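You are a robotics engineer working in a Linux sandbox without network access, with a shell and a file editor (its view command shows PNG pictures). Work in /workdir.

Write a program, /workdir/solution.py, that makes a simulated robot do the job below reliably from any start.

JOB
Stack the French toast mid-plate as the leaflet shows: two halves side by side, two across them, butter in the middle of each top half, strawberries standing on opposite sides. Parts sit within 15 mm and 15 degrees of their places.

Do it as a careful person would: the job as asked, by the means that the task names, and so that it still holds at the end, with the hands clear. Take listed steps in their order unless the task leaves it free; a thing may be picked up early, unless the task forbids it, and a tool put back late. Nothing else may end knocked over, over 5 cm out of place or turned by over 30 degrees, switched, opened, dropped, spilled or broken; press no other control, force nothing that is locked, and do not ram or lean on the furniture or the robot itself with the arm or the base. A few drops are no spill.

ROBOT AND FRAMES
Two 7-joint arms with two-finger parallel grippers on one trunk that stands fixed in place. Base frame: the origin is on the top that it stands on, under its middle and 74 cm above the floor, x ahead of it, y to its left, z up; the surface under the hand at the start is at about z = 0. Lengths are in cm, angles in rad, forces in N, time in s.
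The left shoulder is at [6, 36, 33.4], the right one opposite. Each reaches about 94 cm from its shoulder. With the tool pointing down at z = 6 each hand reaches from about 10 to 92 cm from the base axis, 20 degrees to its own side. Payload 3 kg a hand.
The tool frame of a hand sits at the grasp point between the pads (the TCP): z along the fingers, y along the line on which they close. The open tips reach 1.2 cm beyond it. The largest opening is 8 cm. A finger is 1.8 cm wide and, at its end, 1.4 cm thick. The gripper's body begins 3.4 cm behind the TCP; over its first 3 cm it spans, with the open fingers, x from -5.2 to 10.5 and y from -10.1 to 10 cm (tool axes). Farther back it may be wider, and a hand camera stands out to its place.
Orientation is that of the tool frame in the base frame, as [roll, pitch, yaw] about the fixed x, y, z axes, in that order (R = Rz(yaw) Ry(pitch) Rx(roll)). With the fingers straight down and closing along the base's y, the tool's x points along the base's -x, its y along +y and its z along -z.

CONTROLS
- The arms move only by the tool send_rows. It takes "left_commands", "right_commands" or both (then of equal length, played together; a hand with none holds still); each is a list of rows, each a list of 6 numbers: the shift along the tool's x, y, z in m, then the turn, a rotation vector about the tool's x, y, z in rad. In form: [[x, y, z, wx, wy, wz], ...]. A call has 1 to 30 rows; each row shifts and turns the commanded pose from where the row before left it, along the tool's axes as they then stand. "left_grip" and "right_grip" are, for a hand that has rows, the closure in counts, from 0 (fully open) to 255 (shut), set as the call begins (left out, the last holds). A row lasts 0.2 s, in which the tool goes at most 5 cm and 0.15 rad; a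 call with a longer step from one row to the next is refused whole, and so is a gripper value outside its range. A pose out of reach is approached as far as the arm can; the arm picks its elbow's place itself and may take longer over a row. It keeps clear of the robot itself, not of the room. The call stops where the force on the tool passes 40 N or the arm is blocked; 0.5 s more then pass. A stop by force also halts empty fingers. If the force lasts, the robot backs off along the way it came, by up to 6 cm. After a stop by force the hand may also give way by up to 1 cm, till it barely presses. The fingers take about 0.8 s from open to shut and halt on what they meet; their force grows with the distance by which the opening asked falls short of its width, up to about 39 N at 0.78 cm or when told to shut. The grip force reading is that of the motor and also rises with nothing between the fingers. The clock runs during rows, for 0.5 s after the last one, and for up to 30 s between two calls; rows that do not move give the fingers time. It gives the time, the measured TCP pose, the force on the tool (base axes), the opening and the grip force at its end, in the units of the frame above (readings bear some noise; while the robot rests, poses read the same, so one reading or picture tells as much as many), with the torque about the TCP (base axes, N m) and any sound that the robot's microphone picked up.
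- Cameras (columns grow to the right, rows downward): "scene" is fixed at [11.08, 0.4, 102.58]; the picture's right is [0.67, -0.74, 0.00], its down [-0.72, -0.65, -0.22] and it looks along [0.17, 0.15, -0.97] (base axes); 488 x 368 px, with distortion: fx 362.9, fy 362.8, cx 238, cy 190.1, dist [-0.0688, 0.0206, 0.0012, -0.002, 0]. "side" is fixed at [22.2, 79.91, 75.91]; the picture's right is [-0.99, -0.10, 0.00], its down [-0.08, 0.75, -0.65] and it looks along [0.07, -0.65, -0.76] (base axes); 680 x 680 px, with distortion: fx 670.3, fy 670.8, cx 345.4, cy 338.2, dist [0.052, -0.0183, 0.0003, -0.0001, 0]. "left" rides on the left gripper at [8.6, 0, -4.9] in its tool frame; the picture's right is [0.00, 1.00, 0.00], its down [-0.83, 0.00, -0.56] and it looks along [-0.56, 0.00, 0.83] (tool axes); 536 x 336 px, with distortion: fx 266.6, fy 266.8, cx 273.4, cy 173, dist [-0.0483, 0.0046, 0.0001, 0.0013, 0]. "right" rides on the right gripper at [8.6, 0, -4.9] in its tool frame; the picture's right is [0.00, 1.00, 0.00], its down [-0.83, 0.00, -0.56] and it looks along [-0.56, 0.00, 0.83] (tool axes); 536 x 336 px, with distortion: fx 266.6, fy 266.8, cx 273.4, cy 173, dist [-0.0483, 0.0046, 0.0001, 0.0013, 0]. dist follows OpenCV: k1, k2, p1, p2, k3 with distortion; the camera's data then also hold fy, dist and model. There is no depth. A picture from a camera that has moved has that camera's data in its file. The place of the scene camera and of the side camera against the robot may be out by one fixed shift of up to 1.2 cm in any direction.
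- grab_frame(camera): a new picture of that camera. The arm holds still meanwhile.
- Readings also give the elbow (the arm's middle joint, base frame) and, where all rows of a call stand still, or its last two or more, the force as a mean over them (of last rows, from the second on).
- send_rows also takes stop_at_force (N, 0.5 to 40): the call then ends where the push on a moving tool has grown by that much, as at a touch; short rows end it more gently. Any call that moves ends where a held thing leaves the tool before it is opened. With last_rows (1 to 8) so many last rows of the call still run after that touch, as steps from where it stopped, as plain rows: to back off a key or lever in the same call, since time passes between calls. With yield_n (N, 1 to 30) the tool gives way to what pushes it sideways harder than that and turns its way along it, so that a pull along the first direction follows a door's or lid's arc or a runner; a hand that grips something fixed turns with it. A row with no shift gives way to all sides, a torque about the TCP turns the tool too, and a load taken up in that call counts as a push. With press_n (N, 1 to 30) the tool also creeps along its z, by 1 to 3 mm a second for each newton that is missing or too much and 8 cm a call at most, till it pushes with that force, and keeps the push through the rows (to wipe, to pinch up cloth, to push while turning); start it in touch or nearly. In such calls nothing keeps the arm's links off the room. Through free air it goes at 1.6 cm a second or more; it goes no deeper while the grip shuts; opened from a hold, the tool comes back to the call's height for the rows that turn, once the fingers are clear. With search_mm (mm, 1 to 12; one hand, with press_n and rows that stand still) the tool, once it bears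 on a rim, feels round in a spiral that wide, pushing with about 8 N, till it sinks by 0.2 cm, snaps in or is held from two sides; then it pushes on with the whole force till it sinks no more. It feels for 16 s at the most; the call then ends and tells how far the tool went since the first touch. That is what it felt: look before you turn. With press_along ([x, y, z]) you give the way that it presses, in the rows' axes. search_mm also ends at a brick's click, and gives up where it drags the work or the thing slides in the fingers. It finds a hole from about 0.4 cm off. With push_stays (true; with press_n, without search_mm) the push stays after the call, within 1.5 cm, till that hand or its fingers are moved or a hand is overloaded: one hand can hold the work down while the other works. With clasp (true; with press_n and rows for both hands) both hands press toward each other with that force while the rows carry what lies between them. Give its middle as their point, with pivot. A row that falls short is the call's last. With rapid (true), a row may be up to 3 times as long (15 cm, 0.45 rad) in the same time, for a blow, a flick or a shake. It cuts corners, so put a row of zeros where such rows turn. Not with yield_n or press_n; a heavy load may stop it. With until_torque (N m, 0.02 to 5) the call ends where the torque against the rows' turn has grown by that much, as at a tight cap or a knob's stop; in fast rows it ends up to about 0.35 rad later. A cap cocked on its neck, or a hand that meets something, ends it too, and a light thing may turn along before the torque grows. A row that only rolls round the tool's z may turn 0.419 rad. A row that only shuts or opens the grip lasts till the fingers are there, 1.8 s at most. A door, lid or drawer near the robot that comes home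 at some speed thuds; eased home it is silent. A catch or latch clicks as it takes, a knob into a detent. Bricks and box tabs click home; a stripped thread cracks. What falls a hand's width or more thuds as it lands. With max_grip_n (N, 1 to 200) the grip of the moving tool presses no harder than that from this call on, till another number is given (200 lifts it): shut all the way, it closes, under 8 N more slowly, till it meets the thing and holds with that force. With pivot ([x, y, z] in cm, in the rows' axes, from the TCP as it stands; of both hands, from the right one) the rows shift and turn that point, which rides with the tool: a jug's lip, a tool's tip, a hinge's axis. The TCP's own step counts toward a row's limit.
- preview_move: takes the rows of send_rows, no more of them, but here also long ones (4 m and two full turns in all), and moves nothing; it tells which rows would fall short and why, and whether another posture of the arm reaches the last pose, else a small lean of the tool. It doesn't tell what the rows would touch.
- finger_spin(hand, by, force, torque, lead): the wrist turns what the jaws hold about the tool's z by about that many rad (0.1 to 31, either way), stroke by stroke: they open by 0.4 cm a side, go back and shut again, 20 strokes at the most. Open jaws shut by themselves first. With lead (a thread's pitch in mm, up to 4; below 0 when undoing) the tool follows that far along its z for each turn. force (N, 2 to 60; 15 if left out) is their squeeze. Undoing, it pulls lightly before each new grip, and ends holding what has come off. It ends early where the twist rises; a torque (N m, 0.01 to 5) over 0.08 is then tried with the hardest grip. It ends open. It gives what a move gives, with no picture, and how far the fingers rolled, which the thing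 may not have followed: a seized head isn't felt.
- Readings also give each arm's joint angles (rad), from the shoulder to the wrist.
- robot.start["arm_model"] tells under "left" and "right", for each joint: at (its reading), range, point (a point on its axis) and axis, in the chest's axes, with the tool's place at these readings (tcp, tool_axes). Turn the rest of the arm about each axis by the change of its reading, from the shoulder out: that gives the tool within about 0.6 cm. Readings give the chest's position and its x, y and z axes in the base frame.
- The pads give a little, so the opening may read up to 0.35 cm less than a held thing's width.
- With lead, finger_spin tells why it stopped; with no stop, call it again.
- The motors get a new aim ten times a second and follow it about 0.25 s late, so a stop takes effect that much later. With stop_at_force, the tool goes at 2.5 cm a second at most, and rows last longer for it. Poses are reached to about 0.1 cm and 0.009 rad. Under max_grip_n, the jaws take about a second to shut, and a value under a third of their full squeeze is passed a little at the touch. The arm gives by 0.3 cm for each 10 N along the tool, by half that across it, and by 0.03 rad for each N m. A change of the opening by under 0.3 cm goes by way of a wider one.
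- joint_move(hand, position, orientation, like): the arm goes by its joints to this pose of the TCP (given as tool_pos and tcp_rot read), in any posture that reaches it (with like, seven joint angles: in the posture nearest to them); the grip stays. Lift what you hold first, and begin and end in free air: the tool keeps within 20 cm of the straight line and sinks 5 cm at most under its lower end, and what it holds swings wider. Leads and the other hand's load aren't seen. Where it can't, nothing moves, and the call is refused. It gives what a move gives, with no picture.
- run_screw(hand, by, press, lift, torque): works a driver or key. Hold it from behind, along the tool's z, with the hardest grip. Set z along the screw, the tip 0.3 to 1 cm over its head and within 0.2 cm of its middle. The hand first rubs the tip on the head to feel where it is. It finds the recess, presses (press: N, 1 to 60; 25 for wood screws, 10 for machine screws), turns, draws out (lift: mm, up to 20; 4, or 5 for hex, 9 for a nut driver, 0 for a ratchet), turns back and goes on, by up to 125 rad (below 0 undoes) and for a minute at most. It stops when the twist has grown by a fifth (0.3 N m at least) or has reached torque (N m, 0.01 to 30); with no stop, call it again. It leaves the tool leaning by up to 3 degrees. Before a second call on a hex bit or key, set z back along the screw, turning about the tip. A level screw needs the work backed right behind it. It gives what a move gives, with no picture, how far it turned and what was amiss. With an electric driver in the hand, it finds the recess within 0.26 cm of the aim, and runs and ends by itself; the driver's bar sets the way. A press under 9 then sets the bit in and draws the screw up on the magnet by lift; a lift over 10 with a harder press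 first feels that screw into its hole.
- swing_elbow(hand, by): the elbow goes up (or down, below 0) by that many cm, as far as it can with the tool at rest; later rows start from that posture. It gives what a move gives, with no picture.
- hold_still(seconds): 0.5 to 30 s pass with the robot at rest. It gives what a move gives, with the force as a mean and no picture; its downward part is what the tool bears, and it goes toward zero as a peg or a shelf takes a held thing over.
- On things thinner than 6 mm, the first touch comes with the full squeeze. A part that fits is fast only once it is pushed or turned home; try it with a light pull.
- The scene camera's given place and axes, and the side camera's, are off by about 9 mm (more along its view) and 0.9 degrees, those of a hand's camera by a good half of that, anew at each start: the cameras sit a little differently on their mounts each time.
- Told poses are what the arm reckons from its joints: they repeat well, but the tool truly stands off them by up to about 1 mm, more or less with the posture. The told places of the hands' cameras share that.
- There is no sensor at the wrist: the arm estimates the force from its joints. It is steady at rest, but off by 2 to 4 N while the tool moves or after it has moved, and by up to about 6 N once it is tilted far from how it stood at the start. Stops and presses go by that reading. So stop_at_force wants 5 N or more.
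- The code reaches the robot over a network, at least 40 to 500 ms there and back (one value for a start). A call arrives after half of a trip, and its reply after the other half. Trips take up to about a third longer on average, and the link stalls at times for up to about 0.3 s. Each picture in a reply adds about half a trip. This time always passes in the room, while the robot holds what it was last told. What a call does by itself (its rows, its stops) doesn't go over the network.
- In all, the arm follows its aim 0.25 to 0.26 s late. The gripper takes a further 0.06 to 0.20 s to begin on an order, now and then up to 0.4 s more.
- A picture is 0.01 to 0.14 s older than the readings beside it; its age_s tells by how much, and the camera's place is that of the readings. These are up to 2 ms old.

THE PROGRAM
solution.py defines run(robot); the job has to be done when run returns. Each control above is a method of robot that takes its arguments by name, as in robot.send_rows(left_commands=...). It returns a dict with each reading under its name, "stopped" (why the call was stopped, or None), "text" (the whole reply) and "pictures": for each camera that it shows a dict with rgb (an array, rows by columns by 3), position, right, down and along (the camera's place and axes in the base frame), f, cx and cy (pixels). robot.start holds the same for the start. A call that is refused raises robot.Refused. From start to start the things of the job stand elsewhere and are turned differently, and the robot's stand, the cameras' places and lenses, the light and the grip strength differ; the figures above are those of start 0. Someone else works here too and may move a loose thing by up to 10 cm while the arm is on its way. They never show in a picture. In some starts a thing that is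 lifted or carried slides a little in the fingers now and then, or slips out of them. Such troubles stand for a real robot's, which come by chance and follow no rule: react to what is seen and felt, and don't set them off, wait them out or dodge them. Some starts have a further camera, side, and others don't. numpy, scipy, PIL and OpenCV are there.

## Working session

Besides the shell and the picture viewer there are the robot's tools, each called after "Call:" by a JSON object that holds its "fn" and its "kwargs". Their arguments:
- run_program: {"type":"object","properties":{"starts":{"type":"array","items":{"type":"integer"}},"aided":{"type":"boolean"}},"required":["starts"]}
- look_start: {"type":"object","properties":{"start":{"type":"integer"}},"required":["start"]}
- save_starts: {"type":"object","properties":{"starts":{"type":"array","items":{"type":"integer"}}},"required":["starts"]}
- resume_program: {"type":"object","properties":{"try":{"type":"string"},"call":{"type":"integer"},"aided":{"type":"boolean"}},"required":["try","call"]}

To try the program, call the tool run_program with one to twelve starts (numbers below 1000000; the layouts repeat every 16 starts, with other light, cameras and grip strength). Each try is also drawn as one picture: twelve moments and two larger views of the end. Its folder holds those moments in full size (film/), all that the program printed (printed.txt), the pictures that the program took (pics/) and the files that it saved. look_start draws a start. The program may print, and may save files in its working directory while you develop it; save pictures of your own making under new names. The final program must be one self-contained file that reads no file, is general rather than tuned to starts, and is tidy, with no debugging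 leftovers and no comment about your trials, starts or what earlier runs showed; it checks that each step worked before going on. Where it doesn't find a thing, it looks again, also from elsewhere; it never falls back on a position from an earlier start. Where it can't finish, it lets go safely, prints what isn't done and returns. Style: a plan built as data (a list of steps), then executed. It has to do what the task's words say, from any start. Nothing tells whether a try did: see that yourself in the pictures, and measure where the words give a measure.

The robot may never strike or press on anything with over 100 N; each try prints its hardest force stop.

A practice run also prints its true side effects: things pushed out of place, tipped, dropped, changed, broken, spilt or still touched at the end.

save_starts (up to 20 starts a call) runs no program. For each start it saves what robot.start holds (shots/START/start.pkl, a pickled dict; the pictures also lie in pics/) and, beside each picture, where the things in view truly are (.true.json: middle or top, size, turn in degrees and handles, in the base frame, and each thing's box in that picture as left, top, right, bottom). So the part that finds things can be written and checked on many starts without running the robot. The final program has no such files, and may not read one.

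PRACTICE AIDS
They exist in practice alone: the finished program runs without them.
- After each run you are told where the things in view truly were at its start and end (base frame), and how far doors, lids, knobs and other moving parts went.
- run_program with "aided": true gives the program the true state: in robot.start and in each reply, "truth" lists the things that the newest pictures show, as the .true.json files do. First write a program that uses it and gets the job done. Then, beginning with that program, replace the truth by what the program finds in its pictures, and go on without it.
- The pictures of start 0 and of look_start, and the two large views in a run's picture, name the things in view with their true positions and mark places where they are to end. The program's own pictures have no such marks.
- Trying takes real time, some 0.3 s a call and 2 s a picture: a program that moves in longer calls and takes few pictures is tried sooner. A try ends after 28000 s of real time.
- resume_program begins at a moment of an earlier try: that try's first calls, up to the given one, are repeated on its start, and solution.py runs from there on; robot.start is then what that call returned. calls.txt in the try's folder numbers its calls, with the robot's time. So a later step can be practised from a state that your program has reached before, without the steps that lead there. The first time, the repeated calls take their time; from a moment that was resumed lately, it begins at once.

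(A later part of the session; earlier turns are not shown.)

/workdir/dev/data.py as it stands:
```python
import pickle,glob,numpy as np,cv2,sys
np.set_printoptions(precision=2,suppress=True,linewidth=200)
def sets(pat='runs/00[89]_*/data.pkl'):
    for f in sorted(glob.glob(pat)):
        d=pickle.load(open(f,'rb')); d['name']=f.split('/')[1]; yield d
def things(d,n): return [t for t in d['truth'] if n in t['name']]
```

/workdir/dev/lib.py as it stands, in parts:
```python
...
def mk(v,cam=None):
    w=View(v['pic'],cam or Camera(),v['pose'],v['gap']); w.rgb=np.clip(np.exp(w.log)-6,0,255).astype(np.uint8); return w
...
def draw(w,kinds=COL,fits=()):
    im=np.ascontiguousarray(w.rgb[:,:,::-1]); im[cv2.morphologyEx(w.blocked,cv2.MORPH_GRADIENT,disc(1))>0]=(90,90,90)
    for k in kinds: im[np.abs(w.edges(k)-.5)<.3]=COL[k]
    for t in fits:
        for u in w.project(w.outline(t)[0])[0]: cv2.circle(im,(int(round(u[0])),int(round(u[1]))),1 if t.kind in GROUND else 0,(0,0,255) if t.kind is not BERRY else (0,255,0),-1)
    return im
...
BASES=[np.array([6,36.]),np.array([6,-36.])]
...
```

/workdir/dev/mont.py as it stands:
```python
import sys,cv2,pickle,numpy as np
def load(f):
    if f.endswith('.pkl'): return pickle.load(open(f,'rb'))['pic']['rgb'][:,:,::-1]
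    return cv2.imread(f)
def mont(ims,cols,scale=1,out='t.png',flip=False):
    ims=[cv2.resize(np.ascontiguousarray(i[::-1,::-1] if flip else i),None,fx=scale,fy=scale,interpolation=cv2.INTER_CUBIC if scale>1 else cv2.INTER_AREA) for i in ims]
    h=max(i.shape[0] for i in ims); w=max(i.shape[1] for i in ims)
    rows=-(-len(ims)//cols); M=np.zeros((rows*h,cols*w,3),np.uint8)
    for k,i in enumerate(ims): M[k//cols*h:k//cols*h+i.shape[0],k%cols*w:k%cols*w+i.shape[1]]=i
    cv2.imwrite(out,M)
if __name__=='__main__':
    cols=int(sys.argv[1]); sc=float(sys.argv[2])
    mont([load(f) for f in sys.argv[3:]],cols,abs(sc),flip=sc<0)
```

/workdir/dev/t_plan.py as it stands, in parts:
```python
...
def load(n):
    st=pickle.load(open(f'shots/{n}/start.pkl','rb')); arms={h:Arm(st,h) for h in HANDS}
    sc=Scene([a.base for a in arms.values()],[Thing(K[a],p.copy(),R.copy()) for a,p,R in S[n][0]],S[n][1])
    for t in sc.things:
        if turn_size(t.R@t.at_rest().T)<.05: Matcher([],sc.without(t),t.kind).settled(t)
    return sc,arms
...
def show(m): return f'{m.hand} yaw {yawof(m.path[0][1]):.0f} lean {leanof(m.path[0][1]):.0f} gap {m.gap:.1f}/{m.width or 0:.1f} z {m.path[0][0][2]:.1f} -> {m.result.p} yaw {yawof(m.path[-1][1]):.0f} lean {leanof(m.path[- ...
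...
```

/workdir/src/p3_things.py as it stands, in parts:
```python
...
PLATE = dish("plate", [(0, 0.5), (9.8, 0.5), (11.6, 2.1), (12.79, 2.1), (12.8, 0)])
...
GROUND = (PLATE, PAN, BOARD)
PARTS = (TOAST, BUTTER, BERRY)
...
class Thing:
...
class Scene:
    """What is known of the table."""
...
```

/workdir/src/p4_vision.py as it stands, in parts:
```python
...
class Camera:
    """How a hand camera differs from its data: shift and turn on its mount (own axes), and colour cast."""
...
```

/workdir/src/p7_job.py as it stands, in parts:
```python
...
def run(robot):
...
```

```bash
cd /workdir; cut -c1-190 runs/011_start2/log.txt | head -170
```

```text
STEP look over the table 0 cpu 1 wall 0
   # 1 t2 send_ l 4  [39.98 43.59 34.05] y0 l-0 F [-1.  -1.5  0.5] gap 8.0 sq 0.1 
   # 2 t3 send_ r 4  [39.98  0.63 33.91] y0 l-0 F [-0.4  0.3 -0.9] gap 8.0 sq 0.0 
   # 3 t4 send_ r 1  [40.02  0.65 33.92] y0 l0 F [-0.6 -0.5  0.4] gap 8.0 sq 0.1 
   # 4 t8 joint r 0  [ 32.   -62.04  34.03] y-45 l0 F [ 0.8  1.1 -1.3] gap 8.0 sq 0.1 
   # 5 t8 send_ r 1  [ 32.04 -61.99  34.  ] y-45 l0 F [ 0.1  0.1 -0.8] gap 8.0 sq 0.0 
   # 7 t11 send_ l 6  [31.99 41.97 35.04] y0 l25 F [-0.9 -1.3  0.5] gap 8.0 sq 0.0 
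   view 0 left call 8
   # 9 t12 send_ l 1  [32.   41.98 35.03] y0 l25 F [-1.2 -1.4  0.4] gap 8.0 sq 0.1 
   # 10 t14 joint l 0  [32.   13.97 35.04] y0 l25 F [-1.5 -0.6  0.1] gap 8.0 sq 0.1 
   # 11 t15 send_ l 1  [32.01 14.02 35.04] y0 l25 F [-1.6 -0.7  0.1] gap 8.0 sq 0.0 
   view 1 left call 12
   # 13 t17 send_ l 1  [32.01 14.02 35.04] y0 l25 F [-1.4 -0.6  0.3] gap 8.0 sq 0.1 
   # 14 t20 joint l 0  [31.98 61.99 33.96] y45 l-0 F [-0.3 -1.8 -0.6] gap 8.0 sq 0.0 
   # 15 t21 send_ l 1  [32.01 61.95 33.95] y45 l-0 F [-0.6 -1.6 -0.3] gap 8.0 sq 0.1 
   # 16 t22 send_ r 1  [ 32.04 -61.99  34.  ] y-45 l0 F [0.  0.2 0.2] gap 8.0 sq 0.0 
   # 17 t25 joint r 0  [ 31.94 -18.    34.98] y0 l25 F [-0.3 -1.   0.4] gap 8.0 sq 0.0 
   # 18 t26 send_ r 1  [ 31.97 -18.02  34.99] y0 l25 F [-0.7 -0.4 -0.4] gap 8.0 sq 0.0 
   view 2 right call 19
   # 21 t30 send_ r 12  [ 31.91 -47.98  35.03] y0 l25 F [-0.9 -0.9 -0.2] gap 8.0 sq 0.0 
   view 3 right call 22
  obs 0 NEW plate [31.94 14.63  1.05] yaw -4 tilt 0 d 0.17  ERR [-0.66  0.23 -0.05] dyaw 0 ttilt 0 
  obs 0 NEW pan [34.5  44.26  2.15] yaw -3 tilt 0 d 0.27 
   # 24 t36 send_ r 19  [30.33  6.56 21.01] y80 l0 F [-0.8 -0.2  0. ] gap 8.0 sq 0.0 
   view 4 right call 25
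   # 27 t40 send_ r 13  [39.52 11.81 21.01] y160 l0 F [-1.8 -0.4  0.9] gap 8.0 sq 0.1 
   view 5 right call 28
   # 30 t44 send_ r 13  [35.93 21.69 20.97] y-120 l-0 F [ 0.7 -0.4  0.4] gap 8.0 sq 0.1 
   view 6 right call 31
  TROUBLE no clear way for the right hand
  TROUBLE no clear way for the right hand
  TROUBLE no clear way for the right hand
  TROUBLE no clear way for the right hand
  TROUBLE no clear way for the right hand
  TROUBLE no clear way for the right hand
  TROUBLE no clear way for the right hand
  TROUBLE no clear way for the right hand
  TROUBLE no clear way for the right hand
  TROUBLE no clear way for the right hand
  TROUBLE no clear way for the right hand
  TROUBLE no clear way for the right hand
  TROUBLE no clear way for the right hand
  TROUBLE no clear way for the right hand
  TROUBLE no clear way for the right hand
  TROUBLE no clear way for the right hand
  TROUBLE no clear way for the right hand
  TROUBLE no clear way for the right hand
  obs 1 fit pan [34.71 44.1   2.15] yaw -5 tilt 0 d 0.26 moved 0.27
  obs 1 NEW board [ 26.19 -15.87   0.6 ] yaw 165 tilt 0 d 0.29  ERR [-0.31 -0.07  0.  ] dyaw 1 ttilt 0 
  obs 1 NEW toast  [41.58 45.29  1.6 ] yaw 43 tilt 0 d 0.22  ERR [-0.62  0.29  0.  ] dyaw 0 ttilt 0 
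  obs 1 NEW toast  [27.97 43.06  1.6 ] yaw 44 tilt 0 d 0.23  ERR [-0.63  0.26 -0.  ] dyaw 0 ttilt 0 
  obs 1 NEW toast  [35.93 51.02  1.6 ] yaw 47 tilt 0 d 0.20  ERR [-0.57  0.32  0.  ] dyaw -0 ttilt 0 
  obs 1 NEW toast  [33.66 37.38  1.6 ] yaw 46 tilt 0 d 0.34  ERR [-0.64  0.28 -0.  ] dyaw 0 ttilt 0 
  obs 1 NEW butter [14.5   9.86  0.8 ] yaw 24 tilt 0 d 0.37  ERR [-0.7   0.06 -0.  ] dyaw 1 ttilt 0 
  obs 1 NEW butter [13.37 -8.95  0.8 ] yaw 40 tilt 0 d 0.43  ERR [-0.23  0.05  0.  ] dyaw 1 ttilt 0 
  obs 1 NEW strawb [ 18.84 -24.7    1.8 ] yaw -45 tilt 0 d 0.38  ERR [-0.06 -0.    0.  ] dyaw 0 ttilt 0 
  obs 1 NEW strawb [ 20.29 -17.56   3.  ] yaw -87 tilt 0 d 0.41  ERR [-0.01 -0.16  0.  ] dyaw 0 ttilt 0 
STEP set down the near bottom half 0 cpu 19 wall 42
   # 33 t65 send_ r 8  [39.23 41.49 15.69] y-120 l34 F [-0.4 -0.5 -1.4] gap 8.0 sq 0.0 
   view 7 right call 34
  TROUBLE no clear way for the right hand
  TROUBLE no clear way for the right hand
  TROUBLE no clear way for the right hand
  TROUBLE no clear way for the right hand
  TROUBLE no clear way for the right hand
  TROUBLE no clear way for the right hand
   # 36 t73 send_ r 16  [40.98 33.41 20.19] y140 l0 F [0.2 0.2 0.9] gap 8.0 sq 0.0 
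   view 8 right call 37
  obs 3 fit toast  [42.   45.03  1.6 ] yaw 43 tilt 0 d 0.15  ERR [-0.2   0.03  0.  ] dyaw 0 ttilt 0 moved 0.49
  obs 3 fit toast  [36.25 50.8   1.6 ] yaw 46 tilt 0 d 0.16  ERR [-0.25  0.1   0.  ] dyaw -1 ttilt 0 moved 0.38
  TROUBLE no clear way for the right hand
  TROUBLE no clear way for the right hand
  TROUBLE no clear way for the right hand
  TROUBLE no clear way for the right hand
  TROUBLE no clear way for the right hand
  TROUBLE no clear way for the right hand
  TROUBLE no way to get at the part
PRINT Could not set down the near bottom half: no way to get at the part
STEP set down the near bottom half 1 cpu 34 wall 69
  TROUBLE no clear way for the right hand
  TROUBLE no clear way for the right hand
  TROUBLE no clear way for the right hand
  TROUBLE no clear way for the right hand
  TROUBLE no clear way for the right hand
  TROUBLE no clear way for the right hand
  TROUBLE no way to get at the part
PRINT Could not set down the near bottom half: no way to get at the part
STEP set down the near bottom half 2 cpu 46 wall 81
   # 39 t99 send_ r 4  [36.8  34.63 15.72] y140 l0 F [-0.1 -0.3 -1.5] gap 8.0 sq 0.0 
   view 9 right call 40
   # 42 t105 send_ r 19  [32.6  29.34 14.69] y20 l-0 F [-0.2  0.2  0.4] gap 8.0 sq 0.1 
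   view 10 right call 43
  obs 5 fit toast  [28.32 42.95  1.6 ] yaw 44 tilt 0 d 0.23  ERR [-0.28  0.15  0.  ] dyaw 0 ttilt 0 moved 0.36
  obs 5 fit toast  [34.17 37.13  1.6 ] yaw 47 tilt 0 d 0.20  ERR [-0.13  0.03 -0.  ] dyaw 1 ttilt 0 moved 0.57
   # 45 t110 send_ r 6  [34.01 37.12  9.56] y47 l0 F [-0.5  0.8  0.6] gap 8.0 sq 0.0 
   view 11 right call 47
  hover False seen 40 unseen 8 bad 0 shift [ 0.12 -0.06  0.04] toast  [34.17 37.13  1.6 ] yaw 47 tilt 0 d 0.20  ERR [-0.13  0.03 -0.  ] dyaw 1 ttilt 0
   # 48 t111 send_ r 1 {'right_grip': 45} [34.04 37.12  9.61] y47 l0 F [-0.6  0.5  0.5] gap 6.59 sq 0.1 
   # 49 t113 send_ r 3  [34.01 37.1   4.56] y47 l0 F [ 0.2 -0.1  0.2] gap 6.59 sq 0.1 
   # 50 t115 send_ r 9 {'stop_at_force': 7} [34.04 37.11  2.04] y47 l0 F [-0.3  0.3  0.3] gap 6.59 sq 0.1 
  CARRY right toast half [34.17 37.13  1.6 ] y47 l0 gap 6.6/4.90 -> [28.21 14.63  1.6 ] y90 l0 tcp [34.17 37.13  2.2 ] [28.21 14.63  2.28]
   # 51 t116 send_ r 1 {'right_grip': 100} [34.02 37.11  2.  ] y47 l0 F [0.6 0.  0.8] gap 4.91 sq 0.1 
   # 52 t118 send_ r 1 {'right_grip': 103} [34.01 37.1   2.08] y47 l-0 F [ 1.1 -1.4  1.7] gap 4.76 sq 5.2 
   # 53 t122 send_ r 18  [28.08 14.61  3.39] y90 l0 F [-0.5 -0.5 -0.3] gap 4.84 sq 1.7 
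   # 54 t125 send_ r 9 {'stop_at_force': 5.5} [28.12 14.57  2.5 ] y90 l0 F [0.8 0.4 0.6] gap 4.88 sq 3.0 STOP stopped in row 8 (right hand): the force on the tool changed by as much as was a
  TROUBLE stopped in row 8 (right hand): the force on the tool changed by as much as was asked; the commanded pose now lies on the row's line, as far along as the tool got
   # 55 t126 send_ r 1 {'right_grip': 80} [28.13 14.57  2.5 ] y90 l0 F [0.6 0.5 0.4] gap 5.5 sq 0.1 
   # 56 t127 send_ r 4  [28.07 14.6   5.04] y90 l0 F [-0.2 -0.9 -0.9] gap 5.5 sq 0.1 
   # 57 t129 send_ r 3  [28.1  14.55 10.06] y90 l0 F [-0.6  0.5 -1.4] gap 5.5 sq 0.0 
   # 59 t131 send_ r 5  [27.45 10.38 15.8 ] y80 l-0 F [ 0.9  0.9 -0.7] gap 5.5 sq 0.1 
   # 60 t132 send_ r 1 {'right_grip': 0} [27.43 10.4  15.78] y80 l-0 F [ 0.9  1.3 -0.8] gap 8.0 sq 0.1 
   view 12 right call 61
   # 63 t136 send_ r 13  [23.92 14.56 15.78] y0 l-0 F [ 0.9 -1.  -0.2] gap 8.0 sq 0.0 
   view 13 right call 64
  obs 7 DENIED plate [32.33 14.43  1.05] yaw 3 tilt 0 d 0.03  ERR [-0.27  0.03 -0.05] dyaw 0 ttilt 0 moved 0.51
  obs 8 fit toast  [28.21 14.43  2.24] yaw 90 tilt 28 d 0.47  ERR [ 0.11 -0.27  0.64] dyaw 0 ttilt 0 moved 0.67
STEP set down the near bottom half 3 cpu 52 wall 118
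   # 66 t146 send_ r 15  [28.17 14.51 10.4 ] y91 l0 F [-1.5 -0.3  0.4] gap 8.0 sq 0.0 
   view 14 right call 68
  hover False seen 48 unseen 0 bad 5 shift [-0.01  0.22 -0.1 ] toast  [28.21 14.43  2.24] yaw 90 tilt 28 d 0.47  ERR [ 0.11 -0.27  0.64] dyaw 0 ttilt 0
   # 69 t148 send_ r 1 {'right_grip': 38} [28.15 14.5  10.32] y91 l0 F [-0.6  0.9  2.2] gap 6.79 sq 0.1 
   # 70 t149 send_ r 3  [28.14 14.5   5.3 ] y91 l0 F [-0.5  0.2  0.5] gap 6.79 sq 0.0 
   # 71 t152 send_ r 9 {'stop_at_force': 7} [28.19 14.45  2.77] y91 l0 F [1.1 0.  1.2] gap 6.79 sq 0.0 
  CARRY right toast half [28.21 14.43  2.24] y91 l0 gap 6.8/5.12 -> [18.5 -1.   1.1] y90 l0 tcp [28.21 14.43  2.84] [18.5  -1.    2.73]
   # 72 t153 send_ r 1 {'right_grip': 93} [28.19 14.46  2.77] y91 l0 F [0.1 0.4 0.7] gap 5.07 sq 0.0 
   # 73 t154 send_ r 1 {'right_grip': 96} [28.19 14.46  2.78] y91 l0 F [0.3 0.5 0.6] gap 5.07 sq 0.1 
   # 74 t156 send_ r 1 {'right_grip': 100} [28.19 14.46  2.78] y91 l0 F [0.3 0.9 1.1] gap 4.88 sq 1.4 
   # 75 t157 send_ r 1 {'right_grip': 102} [28.19 14.46  2.78] y91 l0 F [0.4 0.6 0.8] gap 4.84 sq 1.2 
   # 76 t159 send_ r 1 {'right_grip': 104} [28.19 14.46  2.78] y91 l0 F [0.4 0.5 0.5] gap 5.46 sq 1.3 STOP stopped in row 1 (right hand): the held thing left the tool; the commanded pose is 
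   # 77 t160 send_ r 1 {'right_grip': 104} [28.18 14.45  2.77] y91 l0 F [-0.1  0.2 -0.3] gap 4.52 sq 17.5 
   # 78 t164 send_ r 15  [18.5  -1.07  3.98] y90 l-0 F [-0.4 -0.7  1.2] gap 4.76 sq 0.0 
  TROUBLE the part slipped out of the fingers
   # 79 t165 send_ r 4  [18.53 -1.    6.5 ] y90 l-0 F [-1.1 -0.4 -0.5] gap 4.76 sq 0.1 
   # 80 t166 send_ r 3  [18.52 -1.01 11.53] y90 l-0 F [ 0.3  0.8 -0.8] gap 4.76 sq 0.0 
   # 81 t168 send_ r 2  [18.46 -0.96 18.01] y90 l-0 F [ 0.3 -1.6 -0.1] gap 4.76 sq 0.1 
   # 82 t170 joint r 0  [18.79 -2.99 23.54] y100 l17 F [-1.   1.5  0.1] gap 4.76 sq 0.2 
   # 83 t171 send_ r 1  [18.78 -2.98 23.53] y100 l17 F [-1.3  1.2 -0.1] gap 4.76 sq 0.0 
   # 84 t172 send_ r 1 {'right_grip': 0} [18.78 -2.98 23.52] y100 l17 F [-1.3  1.2  0. ] gap 8.0 sq 0.1 
   view 15 right call 85
   # 87 t176 send_ r 11  [28.64  5.35 20.67] y160 l0 F [-1.4 -1.2 -1.3] gap 8.0 sq 0.1 
   view 16 right call 88
  obs 11 DENIED butter [15.04  9.86  0.8 ] yaw 24 tilt 0 d 0.13  ERR [-0.16  0.06 -0.  ] dyaw 1 ttilt 0 moved 0.54
  obs 11 NEW toast  [28.1  14.79  1.6 ] yaw 91 tilt 0 d 0.29  ERR [-0.1  -0.01  0.  ] dyaw -0 ttilt 0 
PRINT Could not set down the near bottom half: the part slipped out of the fingers
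STEP set down the far bottom half 0 cpu 59 wall 145
   # 90 t183 send_ r 11  [31.92 35.75 14.72] y-180 l0 F [ 0.1 -1.1  0.4] gap 8.0 sq 0.0 
   view 17 right call 91
  TROUBLE no clear way for the right hand
  TROUBLE no clear way for the right hand
  TROUBLE no clear way for the right hand
   # 92 t186 send_ r 1  [31.87 35.73 17.95] y-180 l0 F [-0.6  1.2 -0.9] gap 8.0 sq 0.1 
   # 93 joint_move REFUSED it found no way there; nothing moved
  TROUBLE it found no way there; nothing moved
  TROUBLE no clear way for the right hand
  TROUBLE no clear way for the right hand
  TROUBLE no clear way for the right hand
   # 95 t195 send_ r 30  [29.07 34.13 15.39] y29 l19 F [-0.9  0.2 -1.1] gap 8.0 sq 0.0 
   # 96 t198 send_ r 11  [29.97 34.71 14.53] y-20 l34 F [-2.3 -0.3 -1. ] gap 8.0 sq 0.1 
   view 18 right call 97
  obs 13 fit toast  [28.54 42.71  1.6 ] yaw 44 tilt 0 d 0.14  ERR [-0.06 -0.09 -0.  ] dyaw 0 ttilt 0 moved 0.33
  TROUBLE no clear way for the right hand
  TROUBLE no clear way for the right hand
  TROUBLE no clear way for the right hand
  TROUBLE no clear way for the right hand
  TROUBLE no clear way for the right hand
  TROUBLE no clear way for the right hand
  TROUBLE no way to get at the part
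PRINT Could not set down the far bottom half: no way to get at the part
STEP set down the far bottom half 1 cpu 70 wall 167
   # 99 t208 send_ r 6  [40.72 36.71 14.54] y-40 l34 F [-0.3  0.2  0.1] gap 8.0 sq 0.1 
```

```bash
cd /workdir; for r in 004_start0 005_start12 006_start12; do echo == $r; cut -c1-200 runs/$r/printed.txt | head -70; done; sed -n 48,56p runs/011_start2/calls.txt | cut -c1-300
```

```text
== 004_start0
go right [ 34.8  -44.95  29.99] err [-0.2   0.05 -0.01] 0.25 None [] F [-1.5, -0.3, 2.5] q [0.147, -0.852, -0.44, 2.833, -0.358, 1.134, 0.0] 2.39 5.3
go left [34.96 39.93 35.04] err [-0.04 -0.07  0.04] 0.56 None [] F [-1.5, -0.2, -0.5] q [-0.213, -0.595, 0.094, 2.548, -0.003, 1.529, -0.145] 0.97 6.8
pic sv1 0.61
go left [30.05 15.   35.12] err [0.05 0.   0.12] 0.54 None [] F [-3.3, -0.3, 0.2] q [0.038, -0.621, 0.475, 2.508, 0.408, 1.546, 0.311] 1.33 9.9
pic sv2 0.63
go left [17.91 12.7  20.07] err [0.01 0.1  0.07] 0.28 None [] F [-1.9, -0.3, 3.1] q [0.323, -1.115, 1.009, 3.033, 0.967, 1.176, 0.417] 1.03 12.4
pic cal0 0.76
go left [29.04 23.8  19.93] err [-0.06  0.   -0.07] 0.55 None [] F [-0.4, -1.0, 0.8] q [-0.431, -1.335, 1.148, 3.009, 1.124, 1.4, -1.881] 1.7 16.3
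pic cal1 0.72
go left [29.16 12.57 21.99] err [ 0.06 -0.03 -0.01] 0.43 None [] F [-1.2, 0.3, -0.5] q [-0.398, -1.33, 1.229, 2.786, 1.166, 1.454, -1.628] 0.78 18.2
go left [32.29 14.45 22.6 ] err [-0.    0.01 -0.02] 0.19 None [] F [-0.3, -1.7, 0.9] q [-0.295, -1.328, 1.314, 2.84, 1.066, 1.115, -2.56] 1.48 21.0
pic cal2 0.56
go left [29.06 12.58 19.99] err [-0.04 -0.02 -0.01] 0.3 None [] F [-0.9, 0.1, 1.5] q [-0.429, -1.424, 1.306, 2.798, 1.276, 1.518, -0.883] 2.09 25.3
go left [29.26 12.92 22.96] err [0.01 0.06 0.04] 0.36 None [] F [-1.3, -2.6, 0.4] q [-0.661, -1.222, 1.124, 2.812, 1.368, 1.785, 0.695] 2.05 29.2
pic cal3 0.57
go left [34.35 37.14 17.9 ] err [ 0.05  0.04 -0.1 ] 0.31 None [] F [0.4, -2.8, 1.6] q [-0.976, -1.08, 1.192, 2.971, 1.117, 1.154, -0.003] 1.51 32.1
pic t0_high 0.74
go left [34.35 37.04 10.02] err [ 0.05 -0.06  0.02] 0.26 None [] F [-0.6, 0.1, 0.1] q [-1.157, -0.901, 1.562, 2.955, 1.417, 0.911, -0.12] 0.67 33.8
pic t0_hover 0.49
   T french toast half [36.5, 50.7, 1.6] -133.0 0 [0.5, 2.7]
   T french toast half [34.3, 37.1, 1.6] -134.0 0 [0.5, 2.7]
   T french toast half [28.6, 42.8, 1.6] -136.0 0 [0.5, 2.7]
   T french toast half [42.2, 45.0, 1.6] -137.0 0 [0.5, 2.7]
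go left [34.26 37.12  2.14] err [-0.04  0.02 -0.06] 0.32 None [] F [-1.8, -0.8, 0.3] q [-1.478, -0.922, 1.995, 2.848, 1.763, 0.827, -0.314] 0.93 36.5
pic t0_down 0.54
grip left 255 4.77 3.2 None 39.5
grip left 255 4.77 2.7 None 40.6
pic t0_grip 0.68
go left [34.33 37.04 10.07] err [ 0.03 -0.06  0.07] 0.2 None [] F [-0.9, -0.3, -1.5] q [-1.154, -0.883, 1.555, 2.958, 1.408, 0.897, -0.117] 2.06 43.0
pic t0_lift 0.66
4.77 3.1
go left [32.63 12.62  9.9 ] err [ 0.13  0.02 -0.1 ] 0.45 None [] F [-2.4, -0.9, -0.3] q [-0.698, -0.698, 1.681, 2.756, 1.23, 0.744, -1.672] 4.62 48.1
pic t0_over 0.85
4.77 3.2
   T french toast half [36.5, 50.7, 1.6] -133.0 0 [0.5, 2.7]
   T french toast half [32.6, 12.7, 9.3] 90.0 0 [8.2, 10.4]
   T french toast half [28.6, 42.8, 1.6] -136.0 0 [0.5, 2.7]
   T french toast half [42.2, 45.0, 1.6] -137.0 0 [0.5, 2.7]
go left [32.47 12.64  2.94] err [-0.03  0.04 -0.06] 0.27 None [] F [0.2, -2.1, 1.1] q [-0.993, -0.761, 2.054, 2.674, 1.499, 0.656, -1.85] 1.69 50.5
go left [32.45 12.54  2.34] err [-0.05 -0.06  0.04] 0.36 None [] F [-2.7, -0.2, 2.4] q [-1.016, -0.771, 2.077, 2.662, 1.522, 0.663, -1.868] 1.37 52.1
pic t0_set 0.66
grip left 83 5.38 0.1 None 54.2
go left [32.47 12.6  12.04] err [-0.03  0.    0.04] 0.16 None [] F [-1.6, -1.1, -2.0] q [-0.595, -0.691, 1.552, 2.777, 1.15, 0.773, -1.632] 1.22 56.3
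pic t0_after 0.58
   T french toast half [36.5, 50.7, 1.6] -133.0 0 [0.5, 2.7]
   T french toast half [32.5, 12.6, 1.6] 90.0 0 [0.5, 2.7]
   T french toast half [28.6, 42.8, 1.6] -136.0 0 [0.5, 2.7]
   T french toast half [42.2, 45.0, 1.6] -137.0 0 [0.5, 2.7]
go left [29.09 12.61 15.97] err [-0.01  0.01 -0.03] 0.18 None [] F [1.3, -0.1, -0.3] q [-0.295, -0.82, 1.302, 2.855, 1.08, 0.925, -1.522] 0.62 58.2
pic t0_chk0 0.51
go left [29.14 12.64 15.93] err [ 0.04  0.04 -0.07] 0.6 None [] F [-0.8, -1.4, 2.8] q [-0.372, -1.054, 1.386, 2.833, 1.225, 1.133, -0.026] 1.73 62.0
pic t0_chk1 0.81
go left [33.48 12.56 16.14] err [-0.01 -0.04  0.01] 0.41 None [] F [-0.2, -0.4, -1.9] q [-1.082, -0.719, 1.616, 2.428, 0.871, 1.531, -0.12] 0.83 64.2
pic t0_chk2 0.55
go left [33.42  8.62 16.15] err [-0.07  0.02  0.02] 0.21 None [] F [-2.4, -1.4, -0.8] q [-1.087, -0.717, 1.674, 2.361, 0.909, 1.539, -0.04] 0.58 65.6
pic t0_chk3 0.54
go left [29.73 35.28 17.61] err [ 1.13 -7.52 -0.39] 12.01 None [] F [-2.2, -1.5, -1.2] q [-0.834, -1.117, 1.107, 3.033, 1.005, 1.292, -0.105] 1.73 69.3
pic t1_high 0.74
go left [29.73 35.41 17.56] err [ 1.13 -7.39  7.56] 12.08 None [] F [-1.7, -0.9, -1.7] q [-0.85, -1.129, 1.117, 3.032, 1.016, 1.304, -0.117] 0.78 71.2
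pic t1_hover 0.52
   T french toast half [36.5, 50.7, 1.6] -133.0 0 [0.5, 2.7]
   T french toast half [32.5, 12.6, 1.6] 90.0 0 [0.5, 2.7]
   T french toast half [28.6, 42.8, 1.6] -136.0 0 [0.5, 2.7]
   T french toast half [42.2, 45.0, 1.6] -137.0 0 [0.5, 2.7]
go left [29.72 35.41 17.54] err [ 1.12 -7.39 15.34] 12.08 None [] F [-1.4, -0.5, -1.5] q [-0.85, -1.129, 1.117, 3.032, 1.016, 1.304, -0.117] 0.76 73.4
pic t1_down 0.51
grip left 255 0.0 0.1 None 78.7
grip left 255 0.0 0.1 None 79.9
pic t1_grip 0.5
go left [29.74 35.42 17.5 ] err [ 1.14 -7.38  7.5 ] 12.04 None [] F [-1.4, -0.9, -1.8] q [-0.85, -1.127, 1.119, 3.032, 1.018, 1.302, -0.117] 0.51 81.2
== 005_start12
go right [ 34.97 -65.    31.96] err [-0.03  0.   -0.04] 0.23 None [] F [0.8, -2.7, -0.8] q [-0.394, -0.435, -0.372, 2.52, -0.175, 1.035, -0.646] 1.51 2.6
go left [39.98  0.07 34.96] err [-0.02  0.07 -0.04] 0.25 None [] F [0.4, -0.7, 1.0] q [0.616, -0.176, 0.188, 2.22, 0.035, 1.091, 0.787] 0.81 4.2
jm [43.97, 51.96, 20.05] [0.33, -0.312, -0.665, 2.908, 0.716, -0.019, -1.077] None 3.4 1.5
go left [44.06 52.1   2.88] err [ 0.06  0.1  -0.08] 0.26 None [] F [-1.3, -0.6, 0.6] q [0.243, 0.426, -0.539, 2.555, 2.34, 0.445, -2.503] 1.71 10.1
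go left [43.91 52.09 -1.52] err [-0.09  0.09 -0.08] 0.54 None [] F [-2.4, 0.4, 0.1] q [0.239, 0.585, -0.524, 2.505, 2.421, 0.543, -2.545] 2.71 16.6
TOUCH -30 [43.91, 52.09, -1.52] [-2.4, 0.4, 0.1] [-0.02, -0.08, 0.06]
go left [43.99 51.95 15.  ] err [-0.01 -0.05  0.  ] 0.37 None [] F [-2.1, 1.6, -0.8] q [0.279, -0.037, -0.531, 2.695, 1.812, 0.108, -2.042] 1.05 18.4
jm [43.97, 52.0, 20.0] [0.857, -0.611, -1.264, 2.979, 0.604, -0.398, -1.203] None 2.5 1.2
go left [44.05 51.96 14.13] err [ 0.05 -0.04  9.27] 0.2 None [] F [-1.9, 0.4, -0.2] q [1.295, -0.527, -1.906, 2.974, -0.012, -0.579, -0.794] 0.74 22.4
go left [43.92 51.92 13.87] err [-0.08 -0.08 13.41] 0.41 None [] F [-3.6, 0.7, 1.9] q [1.269, -0.585, -1.859, 2.974, 0.099, -0.578, -0.902] 0.91 23.9
go left [43.81 51.85 13.62] err [-0.19 -0.15 13.16] 0.76 None [] F [-1.6, 1.8, 1.0] q [1.281, -0.579, -1.887, 2.974, 0.061, -0.578, -0.885] 0.74 25.3
go left [43.68 51.82 13.34] err [-0.32 -0.18 12.88] 1.19 None [] F [-1.5, 0.7, 1.2] q [1.274, -0.604, -1.878, 2.972, 0.098, -0.576, -0.925] 0.79 26.7
go left [43.68 51.81 13.11] err [-0.32 -0.19 12.65] 1.27 None [] F [-1.3, 1.2, 1.5] q [1.304, -0.585, -1.92, 2.971, 0.042, -0.581, -0.876] 0.45 27.7
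TOUCH -42 [43.68, 51.81, 13.11] [-1.3, 1.2, 1.5] [-0.05, 0.07, 0.09]
go left [43.96 52.01 14.91] err [-0.04  0.01 -0.09] 0.24 None [] F [-2.5, -0.2, 0.1] q [1.216, -0.527, -1.812, 2.985, 0.042, -0.55, -0.826] 0.67 28.6
jm [44.05, 51.95, 20.02] [-0.555, -0.248, 0.127, 2.822, 2.306, 0.511, -2.606] None 3.9 1.8
go left [43.95 52.06  6.76] err [-0.05  0.06  0.  ] 0.26 None [] F [-3.8, 1.1, 1.0] q [-0.609, 0.236, 0.077, 2.735, 2.55, 0.808, -3.047] 0.86 34.2
go left [44.08 52.05  2.23] err [ 0.08  0.05 -0.13] 0.56 None [] F [-2.2, 0.9, 1.2] q [-0.602, 0.408, 0.051, 2.672, 2.562, 0.894, -3.112] 3.0 40.9
TOUCH -55 [44.08, 52.05, 2.23] [-2.2, 0.9, 1.2] [0.01, 0.02, -0.01]
go left [43.96 51.95 15.01] err [-0.04 -0.05  0.01] 0.45 None [] F [-4.0, 0.1, -0.1] q [-0.55, -0.075, 0.086, 2.8, 2.447, 0.604, -2.817] 0.97 42.5
jm [27.95, 52.04, 19.97] [-0.387, -0.15, -0.037, 2.63, -0.304, 1.408, -0.257] None 4.5 1.9
go left [28.01 51.88  2.59] err [ 0.01 -0.12 -0.01] 0.49 None [] F [0.5, -2.8, -0.4] q [-0.312, 0.379, -0.129, 2.595, -0.333, 0.93, -0.136] 1.06 48.9
go left [28.03 52.04 -0.63] err [0.03 0.04 0.17] 0.47 None [] F [0.9, -2.3, 1.3] q [-0.319, 0.485, -0.127, 2.56, -0.339, 0.853, -0.138] 2.13 54.1
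TOUCH 45 [28.03, 52.04, -0.63] [0.9, -2.3, 1.3] [0.08, -0.1, 0.07]
pic p0 0.71
go left [27.97 51.97 15.03] err [-0.03 -0.03  0.03] 0.3 None [] F [2.2, -2.9, -0.3] q [-0.298, -0.023, -0.134, 2.653, -0.319, 1.262, -0.218] 0.89 56.1
jm [27.98, 52.01, 20.02] [-0.272, 0.016, -0.112, 2.51, -0.321, 1.59, -0.223] None 1.3 0.6
go left [28.   52.08  3.75] err [ 0.    0.08 -0.06] 0.72 None [] F [1.7, -3.2, 0.1] q [-0.215, 0.482, -0.178, 2.452, -0.286, 1.196, -0.155] 0.82 59.2
go left [27.91 52.06  0.52] err [-0.09  0.06  0.11] 0.34 None [] F [1.7, -4.1, 2.0] q [-0.225, 0.578, -0.168, 2.423, -0.283, 1.126, -0.159] 2.1 64.4
TOUCH 58 [27.91, 52.06, 0.52] [1.7, -4.1, 2.0] [0.08, -0.34, -0.14]
pic p1 0.77
go left [27.86 51.97 14.99] err [-0.14 -0.03 -0.01] 0.28 None [] F [0.4, -2.9, -1.8] q [-0.192, 0.143, -0.195, 2.522, -0.314, 1.452, -0.201] 0.82 66.3
jm [27.97, 51.99, 19.98] [-0.171, 0.141, -0.187, 2.428, -0.326, 1.716, -0.211] None 1.2 0.5
go left [27.94 51.99  4.77] err [-0.06 -0.01  0.02] 0.44 None [] F [1.0, -3.1, 0.8] q [-0.148, 0.569, -0.211, 2.351, -0.262, 1.384, -0.185] 0.85 69.4
go left [28.11 51.94  1.36] err [ 0.11 -0.06  0.01] 0.31 None [] F [0.3, -4.1, -0.8] q [-0.159, 0.665, -0.197, 2.309, -0.244, 1.321, -0.175] 2.13 74.6
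TOUCH 68 [28.11, 51.94, 1.36] [0.3, -4.1, -0.8] [-0.01, -0.29, -0.2]
pic p2 0.73
go left [27.92 51.99 15.05] err [-0.08 -0.01  0.05] 0.4 None [] F [1.3, -4.5, -0.4] q [-0.124, 0.271, -0.241, 2.424, -0.298, 1.593, -0.208] 0.76 76.4
jm [41.94, 54.01, 19.98] [-0.48, -0.211, 0.017, 2.695, 0.002, 0.661, -0.466] None 2.1 0.9
go left [42.14 53.98  2.41] err [ 0.14 -0.02  0.01] 0.28 None [] F [0.3, -0.3, -0.8] q [-0.478, 0.353, 0.014, 2.665, 0.003, 0.126, -0.469] 0.8 80.3
go left [41.92 53.95 -1.04] err [-0.08 -0.05 -0.04] 0.31 None [] F [1.1, -0.8, -1.4] q [-0.466, 0.475, 0.002, 2.635, -0.002, 0.026, -0.464] 2.24 85.5
TOUCH roll 0 [41.92, 53.95, -1.04] [1.1, -0.8, -1.4] [0.21, 0.16, 0.12]
go left [42.   53.99 15.06] err [ 0.   -0.01  0.06] 0.15 None [] F [-0.4, 0.4, 0.3] q [-0.463, -0.075, 0.0, 2.717, -0.005, 0.499, -0.461] 1.05 87.5
jm [42.04, 54.01, 19.96] [-0.154, -0.089, -0.442, 2.522, 0.386, 0.991, -0.85] None 1.5 0.7
go left [42.02 53.98  4.67] err [ 0.02 -0.02 -0.01] 0.16 None [] F [-0.8, 0.1, 0.3] q [-0.183, 0.351, -0.344, 2.482, 0.784, 0.731, -1.22] 0.78 90.9
go left [42.02 53.99  1.41] err [ 0.02 -0.01  0.13] 0.59 None [] F [0.0, -0.2, -0.5] q [-0.218, 0.447, -0.293, 2.45, 0.881, 0.682, -1.311] 2.23 96.1
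TOUCH roll 25 [42.02, 53.99, 1.41] [0.0, -0.2, -0.5] [0.0, -0.15, 0.31]
go left [42.02 53.99 14.99] err [ 0.02 -0.01 -0.01] 0.14 None [] F [-0.6, -0.3, -1.7] q [-0.157, 0.037, -0.422, 2.539, 0.494, 0.881, -0.958] 0.96 97.7
jm [42.08, 53.98, 20.0] [-0.614, 0.04, -0.068, 2.4, 0.557, 1.246, -1.014] None 1.6 0.7
go left [41.95 54.11  5.87] err [-0.05  0.11 -0.  ] 0.21 None [] F [-0.9, 0.7, -0.9] q [-0.607, 0.382, -0.044, 2.379, 0.689, 0.976, -1.218] 0.76 101.0
go left [41.95 53.89  2.42] err [-0.05 -0.11 -0.05] 0.25 None [] F [-1.3, -0.5, 0.1] q [-0.611, 0.476, -0.028, 2.351, 0.721, 0.92, -1.267] 2.11 106.2
TOUCH roll 40 [41.95, 53.89, 2.42] [-1.3, -0.5, 0.1] [0.05, -0.27, 0.37]
go left [41.93 53.96 15.  ] err [-0.07 -0.04  0.  ] 0.12 None [] F [-0.1, 0.2, -1.3] q [-0.6, 0.147, -0.073, 2.416, 0.595, 1.141, -1.084] 1.03 107.8
jm [34.34, 7.05, 19.98] [0.033, -0.281, 0.799, 2.676, 0.323, 0.693, 1.365] None 4.2 1.8
go left [34.28  7.1   9.98] err [-0.02  0.   -0.02] 0.42 None [] F [-0.1, 0.7, 0.1] q [-0.079, 0.138, 0.813, 2.704, -0.311, 0.356, 1.827] 0.98 113.6
go left [34.34  7.11  2.21] err [0.04 0.01 0.01] 0.51 None [] F [0.1, -0.4, -0.6] q [0.468, 0.38, 0.213, 2.637, -0.513, 0.148, 1.969] 0.85 115.4
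grip left 255 4.77 3.0 None 117.7
grip left 77 5.6 0.1 None 119.1
grip left 255 4.64 10.9 None 121.0
grip left 77 5.63 0.0 None 122.5
go left [34.23  7.16 20.03] err [-0.07  0.06  0.03] 0.12 None [] F [-0.2, 0.1, 0.1] q [0.33, -0.236, 0.487, 2.69, 0.178, 0.667, 1.47] 0.86 124.3
pic p3 0.56
jm [28.64, 12.81, 20.05] [0.173, -0.59, 0.735, 2.902, 0.559, 0.78, 1.169] None 1.6 0.7
go left [28.51 12.78  9.98] err [-0.09 -0.02 -0.02] 0.13 None [] F [-0.5, 0.2, 0.2] q [-0.052, -0.131, 0.967, 2.948, 0.387, 0.29, 1.306] 1.05 127.3
go left [28.58 12.81  2.08] err [-0.02  0.01 -0.12] 0.2 None [] F [0.1, -1.1, -0.5] q [0.627, 0.297, -0.005, 2.852, -0.7, -0.005, 2.091] 0.93 129.2
grip left 255 4.74 5.3 None 132.2
grip left 77 5.63 0.0 None 133.5
grip left 255 4.8 2.3 None 135.1
grip left 77 5.6 0.1 None 136.6
go left [28.57 12.83 20.06] err [-0.03  0.03  0.06] 0.42 None [] F [1.2, 0.0, 0.0] q [0.389, -0.522, 0.489, 2.922, 0.353, 0.719, 1.319] 0.92 138.6
== 006_start12
go right [ 34.96 -64.96  31.91] err [-0.04  0.04 -0.09] 0.23 None [] F [0.8, -2.9, -1.2] q [-0.394, -0.435, -0.372, 2.524, -0.175, 1.035, -0.644] 1.24 2.6
go left [39.95  0.05 34.96] err [-0.05  0.05 -0.04] 0.25 None [] F [0.1, -0.5, 0.7] q [0.616, -0.176, 0.19, 2.22, 0.035, 1.093, 0.789] 0.76 4.2
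jm [34.26, 7.1, 19.99] [0.058, -0.281, 0.775, 2.683, 0.318, 0.682, 1.365] None 1.8 0.9
go left [34.27  7.18 10.02] err [-0.03  0.08  0.02] 0.45 None [] F [2.1, -1.3, 1.5] q [-0.054, 0.133, 0.792, 2.704, -0.279, 0.365, 1.796] 1.07 7.5
go left [34.33  7.1   2.15] err [ 0.03  0.   -0.05] 0.4 None [] F [0.3, 0.9, 1.1] q [0.482, 0.38, 0.202, 2.634, -0.524, 0.154, 1.997] 0.88 9.3
grip left 97 4.99 0.1 None 10.3
grip left 97 4.99 0.1 None 11.3
grip left 99 4.9 0.6 None 12.7
grip left 99 4.9 0.1 None 13.7
grip left 100 4.9 0.4 None 14.5
grip left 100 4.9 0.2 None 15.6
grip left 101 4.86 2.1 None 17.1
grip left 101 4.86 1.8 None 18.1
grip left 102 4.86 1.8 None 19.0
grip left 102 4.9 2.7 None 20.0
grip left 103 4.8 1.3 stopped in row 1 (left hand): the held thing left the tool; the commanded pose is now the measured one 21.2
grip left 103 4.86 2.8 None 22.2
grip left 104 4.83 2.8 None 23.1
grip left 104 4.83 3.0 None 24.1
grip left 106 4.77 3.2 None 25.6
grip left 106 4.77 3.8 None 26.7
grip left 110 4.67 7.5 None 27.7
grip left 110 4.67 6.9 None 28.7
grip left 51 6.37 0.1 None 29.8
grip left 102 4.86 3.1 None 30.8
grip left 102 4.86 3.2 None 31.8
grip left 102 4.86 2.8 None 32.7
grip left 102 4.86 2.9 None 33.7
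grip left 64 5.95 0.1 None 35.1
go left [34.33  7.08 20.12] err [ 0.03 -0.02  0.12] 0.41 None [] F [0.8, -1.0, -1.0] q [0.405, -0.225, 0.41, 2.686, 0.14, 0.667, 1.503] 0.86 37.0
jm [42.23, 15.01, 19.97] [0.042, -0.183, 0.497, 2.641, 0.143, 0.67, 1.176] None 1.4 0.7
go left [42.22 14.97 10.04] err [ 0.02 -0.03  0.04] 0.45 None [] F [1.0, -0.4, -0.8] q [0.019, 0.134, 0.471, 2.665, -0.169, 0.36, 1.389] 0.73 39.9
go left [42.19 15.06  2.12] err [-0.01  0.06 -0.08] 0.15 None [] F [1.6, -1.2, 0.5] q [0.218, 0.398, 0.206, 2.599, -0.475, 0.169, 1.628] 1.14 41.8
grip left 97 4.9 0.5 None 44.1
grip left 97 4.9 0.9 None 45.1
grip left 99 4.9 0.3 None 45.9
grip left 99 4.9 0.7 None 47.0
grip left 100 4.9 0.4 None 47.8
grip left 100 4.9 0.5 None 48.8
grip left 101 4.86 2.3 None 50.3
grip left 101 4.86 2.6 None 51.4
grip left 102 4.86 2.6 None 52.2
grip left 102 4.86 1.8 None 53.2
grip left 103 4.86 2.3 None 54.1
grip left 103 4.86 2.2 None 55.1
grip left 104 4.86 2.4 None 55.9
grip left 104 4.86 2.5 None 56.9
grip left 106 4.86 2.0 None 57.7
grip left 106 4.86 2.7 None 58.8
grip left 110 4.9 3.5 None 59.6
grip left 110 4.9 3.7 None 60.6
grip left 51 6.4 0.0 None 61.6
grip left 102 4.74 4.5 None 63.3
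grip left 102 4.8 2.8 None 64.8
grip left 102 4.8 2.7 stopped in row 1 (left hand): the held thing left the tool; the commanded pose is now the measured one 65.8
grip left 102 4.8 2.8 None 66.8
grip left 64 6.02 0.0 None 68.2
go left [42.12 14.89 19.97] err [-0.08 -0.11 -0.03] 0.21 None [] F [-1.0, -1.4, -0.1] q [0.033, -0.188, 0.511, 2.646, 0.15, 0.665, 1.169] 0.84 70.0
jm [16.97, -9.98, 20.01] [2.567, -0.18, -1.281, 2.794, 0.014, -0.134, -0.344] None 5.0 2.5
go left [ 16.95 -10.07   3.3 ] err [-0.05 -0.07  0.32] 0.77 None [] F [-3.5, 1.0, 12.1] q [2.22, 0.602, -0.731, 2.412, 2.368, 0.452, -2.206] 2.01 79.0
go left [ 16.93 -10.06   3.35] err [-0.07 -0.06  3.77] 1.02 stopped in row 4 (left hand): the force on the tool changed by as much as was asked; the commanded pose now lies on the row's line, as far a
clock: 80.4
left_tool_pos: [16.93, -10.06, 3.35]
left_tcp_rot: [3.123, 0.565, 1.566]
left_force: [-2.8, 1.2, 5.3]
left_ft_torque: [0.16, -0.37, 0.19]
left_finger_gap: 5.95
left_grip_force: 0.1
left_joint angles: [2.225, 0.604, -0.737, 2.414, 2.386, 0.452, -2.217]
left_elbow: [-3.59, 14.4, 55.98]
48 111.3 s send_rows
49 112.7 s send_rows
50 115.2 s send_rows
51 116.4 s send_rows
52 118.0 s send_rows
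53 122.3 s send_rows
54 124.7 s send_rows
55 125.9 s send_rows
56 127.4 s send_rows
```

```bash
cd /workdir; cat >> dev/lib.py <<'E'

KINDS={k.name:k for k in GROUND+PARTS}
class Run:
    def __init__(s,n):
        s.dir=sorted(glob.glob(f'/workdir/runs/*{n}' if 'start' in str(n) else f'/workdir/runs/{int(n):03d}_*'))[-1]; s.d=pickle.load(open(s.dir+'/run.pkl','rb')); s.cams={h:Camera(*c) for h,c in s.d['cams'].items()}; s.V={}
    def view(s,i):
        if i not in s.V: v=s.d['views'][i]; w=s.V[i]=mk(v,s.cams[v['hand']]); w.n=i; w.truth=v['truth']
        return s.V[i]
    def obs(s,k,key='things'):
        o=s.d['obs'][k]; sc=Scene(BASES,[Thing(KINDS[n],p.copy(),R.copy(),0,[s.view(i) for i in vs]) for n,p,R,vs in o[key]],s.d['clutter'])
        return sc,[s.view(i) for i in o['views']],[sc.things[i] for i in o['focus']] if key=='things' else [],[KINDS[n] for n in o['kinds']]
def th(t): return f'{t.kind.name[:6]} {t.p} yaw {t.yaw:.0f} tilt {t.tilt:.0f} d {t.doubt:.2f}'
E
cat > dev/show.py <<'E'
exec(open('dev/lib.py').read())
# show.py run obs... : views of each observation with masks and fitted outlines
r=Run(sys.argv[1]); ims=[]
for k in sys.argv[2:]:
    if k[0]=='v': ims.append(draw(r.view(int(k[1:])),kinds=())); continue
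    sc,V,_,_=r.obs(int(k),'after' if 'after' in r.d['obs'][int(k)] else 'things')
    ims+=[draw(w,kinds=PARTS+(PLATE,),fits=sc.things) for w in V]
mont(ims,2 if len(ims)<5 else 3,1.5 if len(ims)<5 else 1,flip=True)
E
python3 dev/show.py 11 8 11
```

```text
(no output)
```

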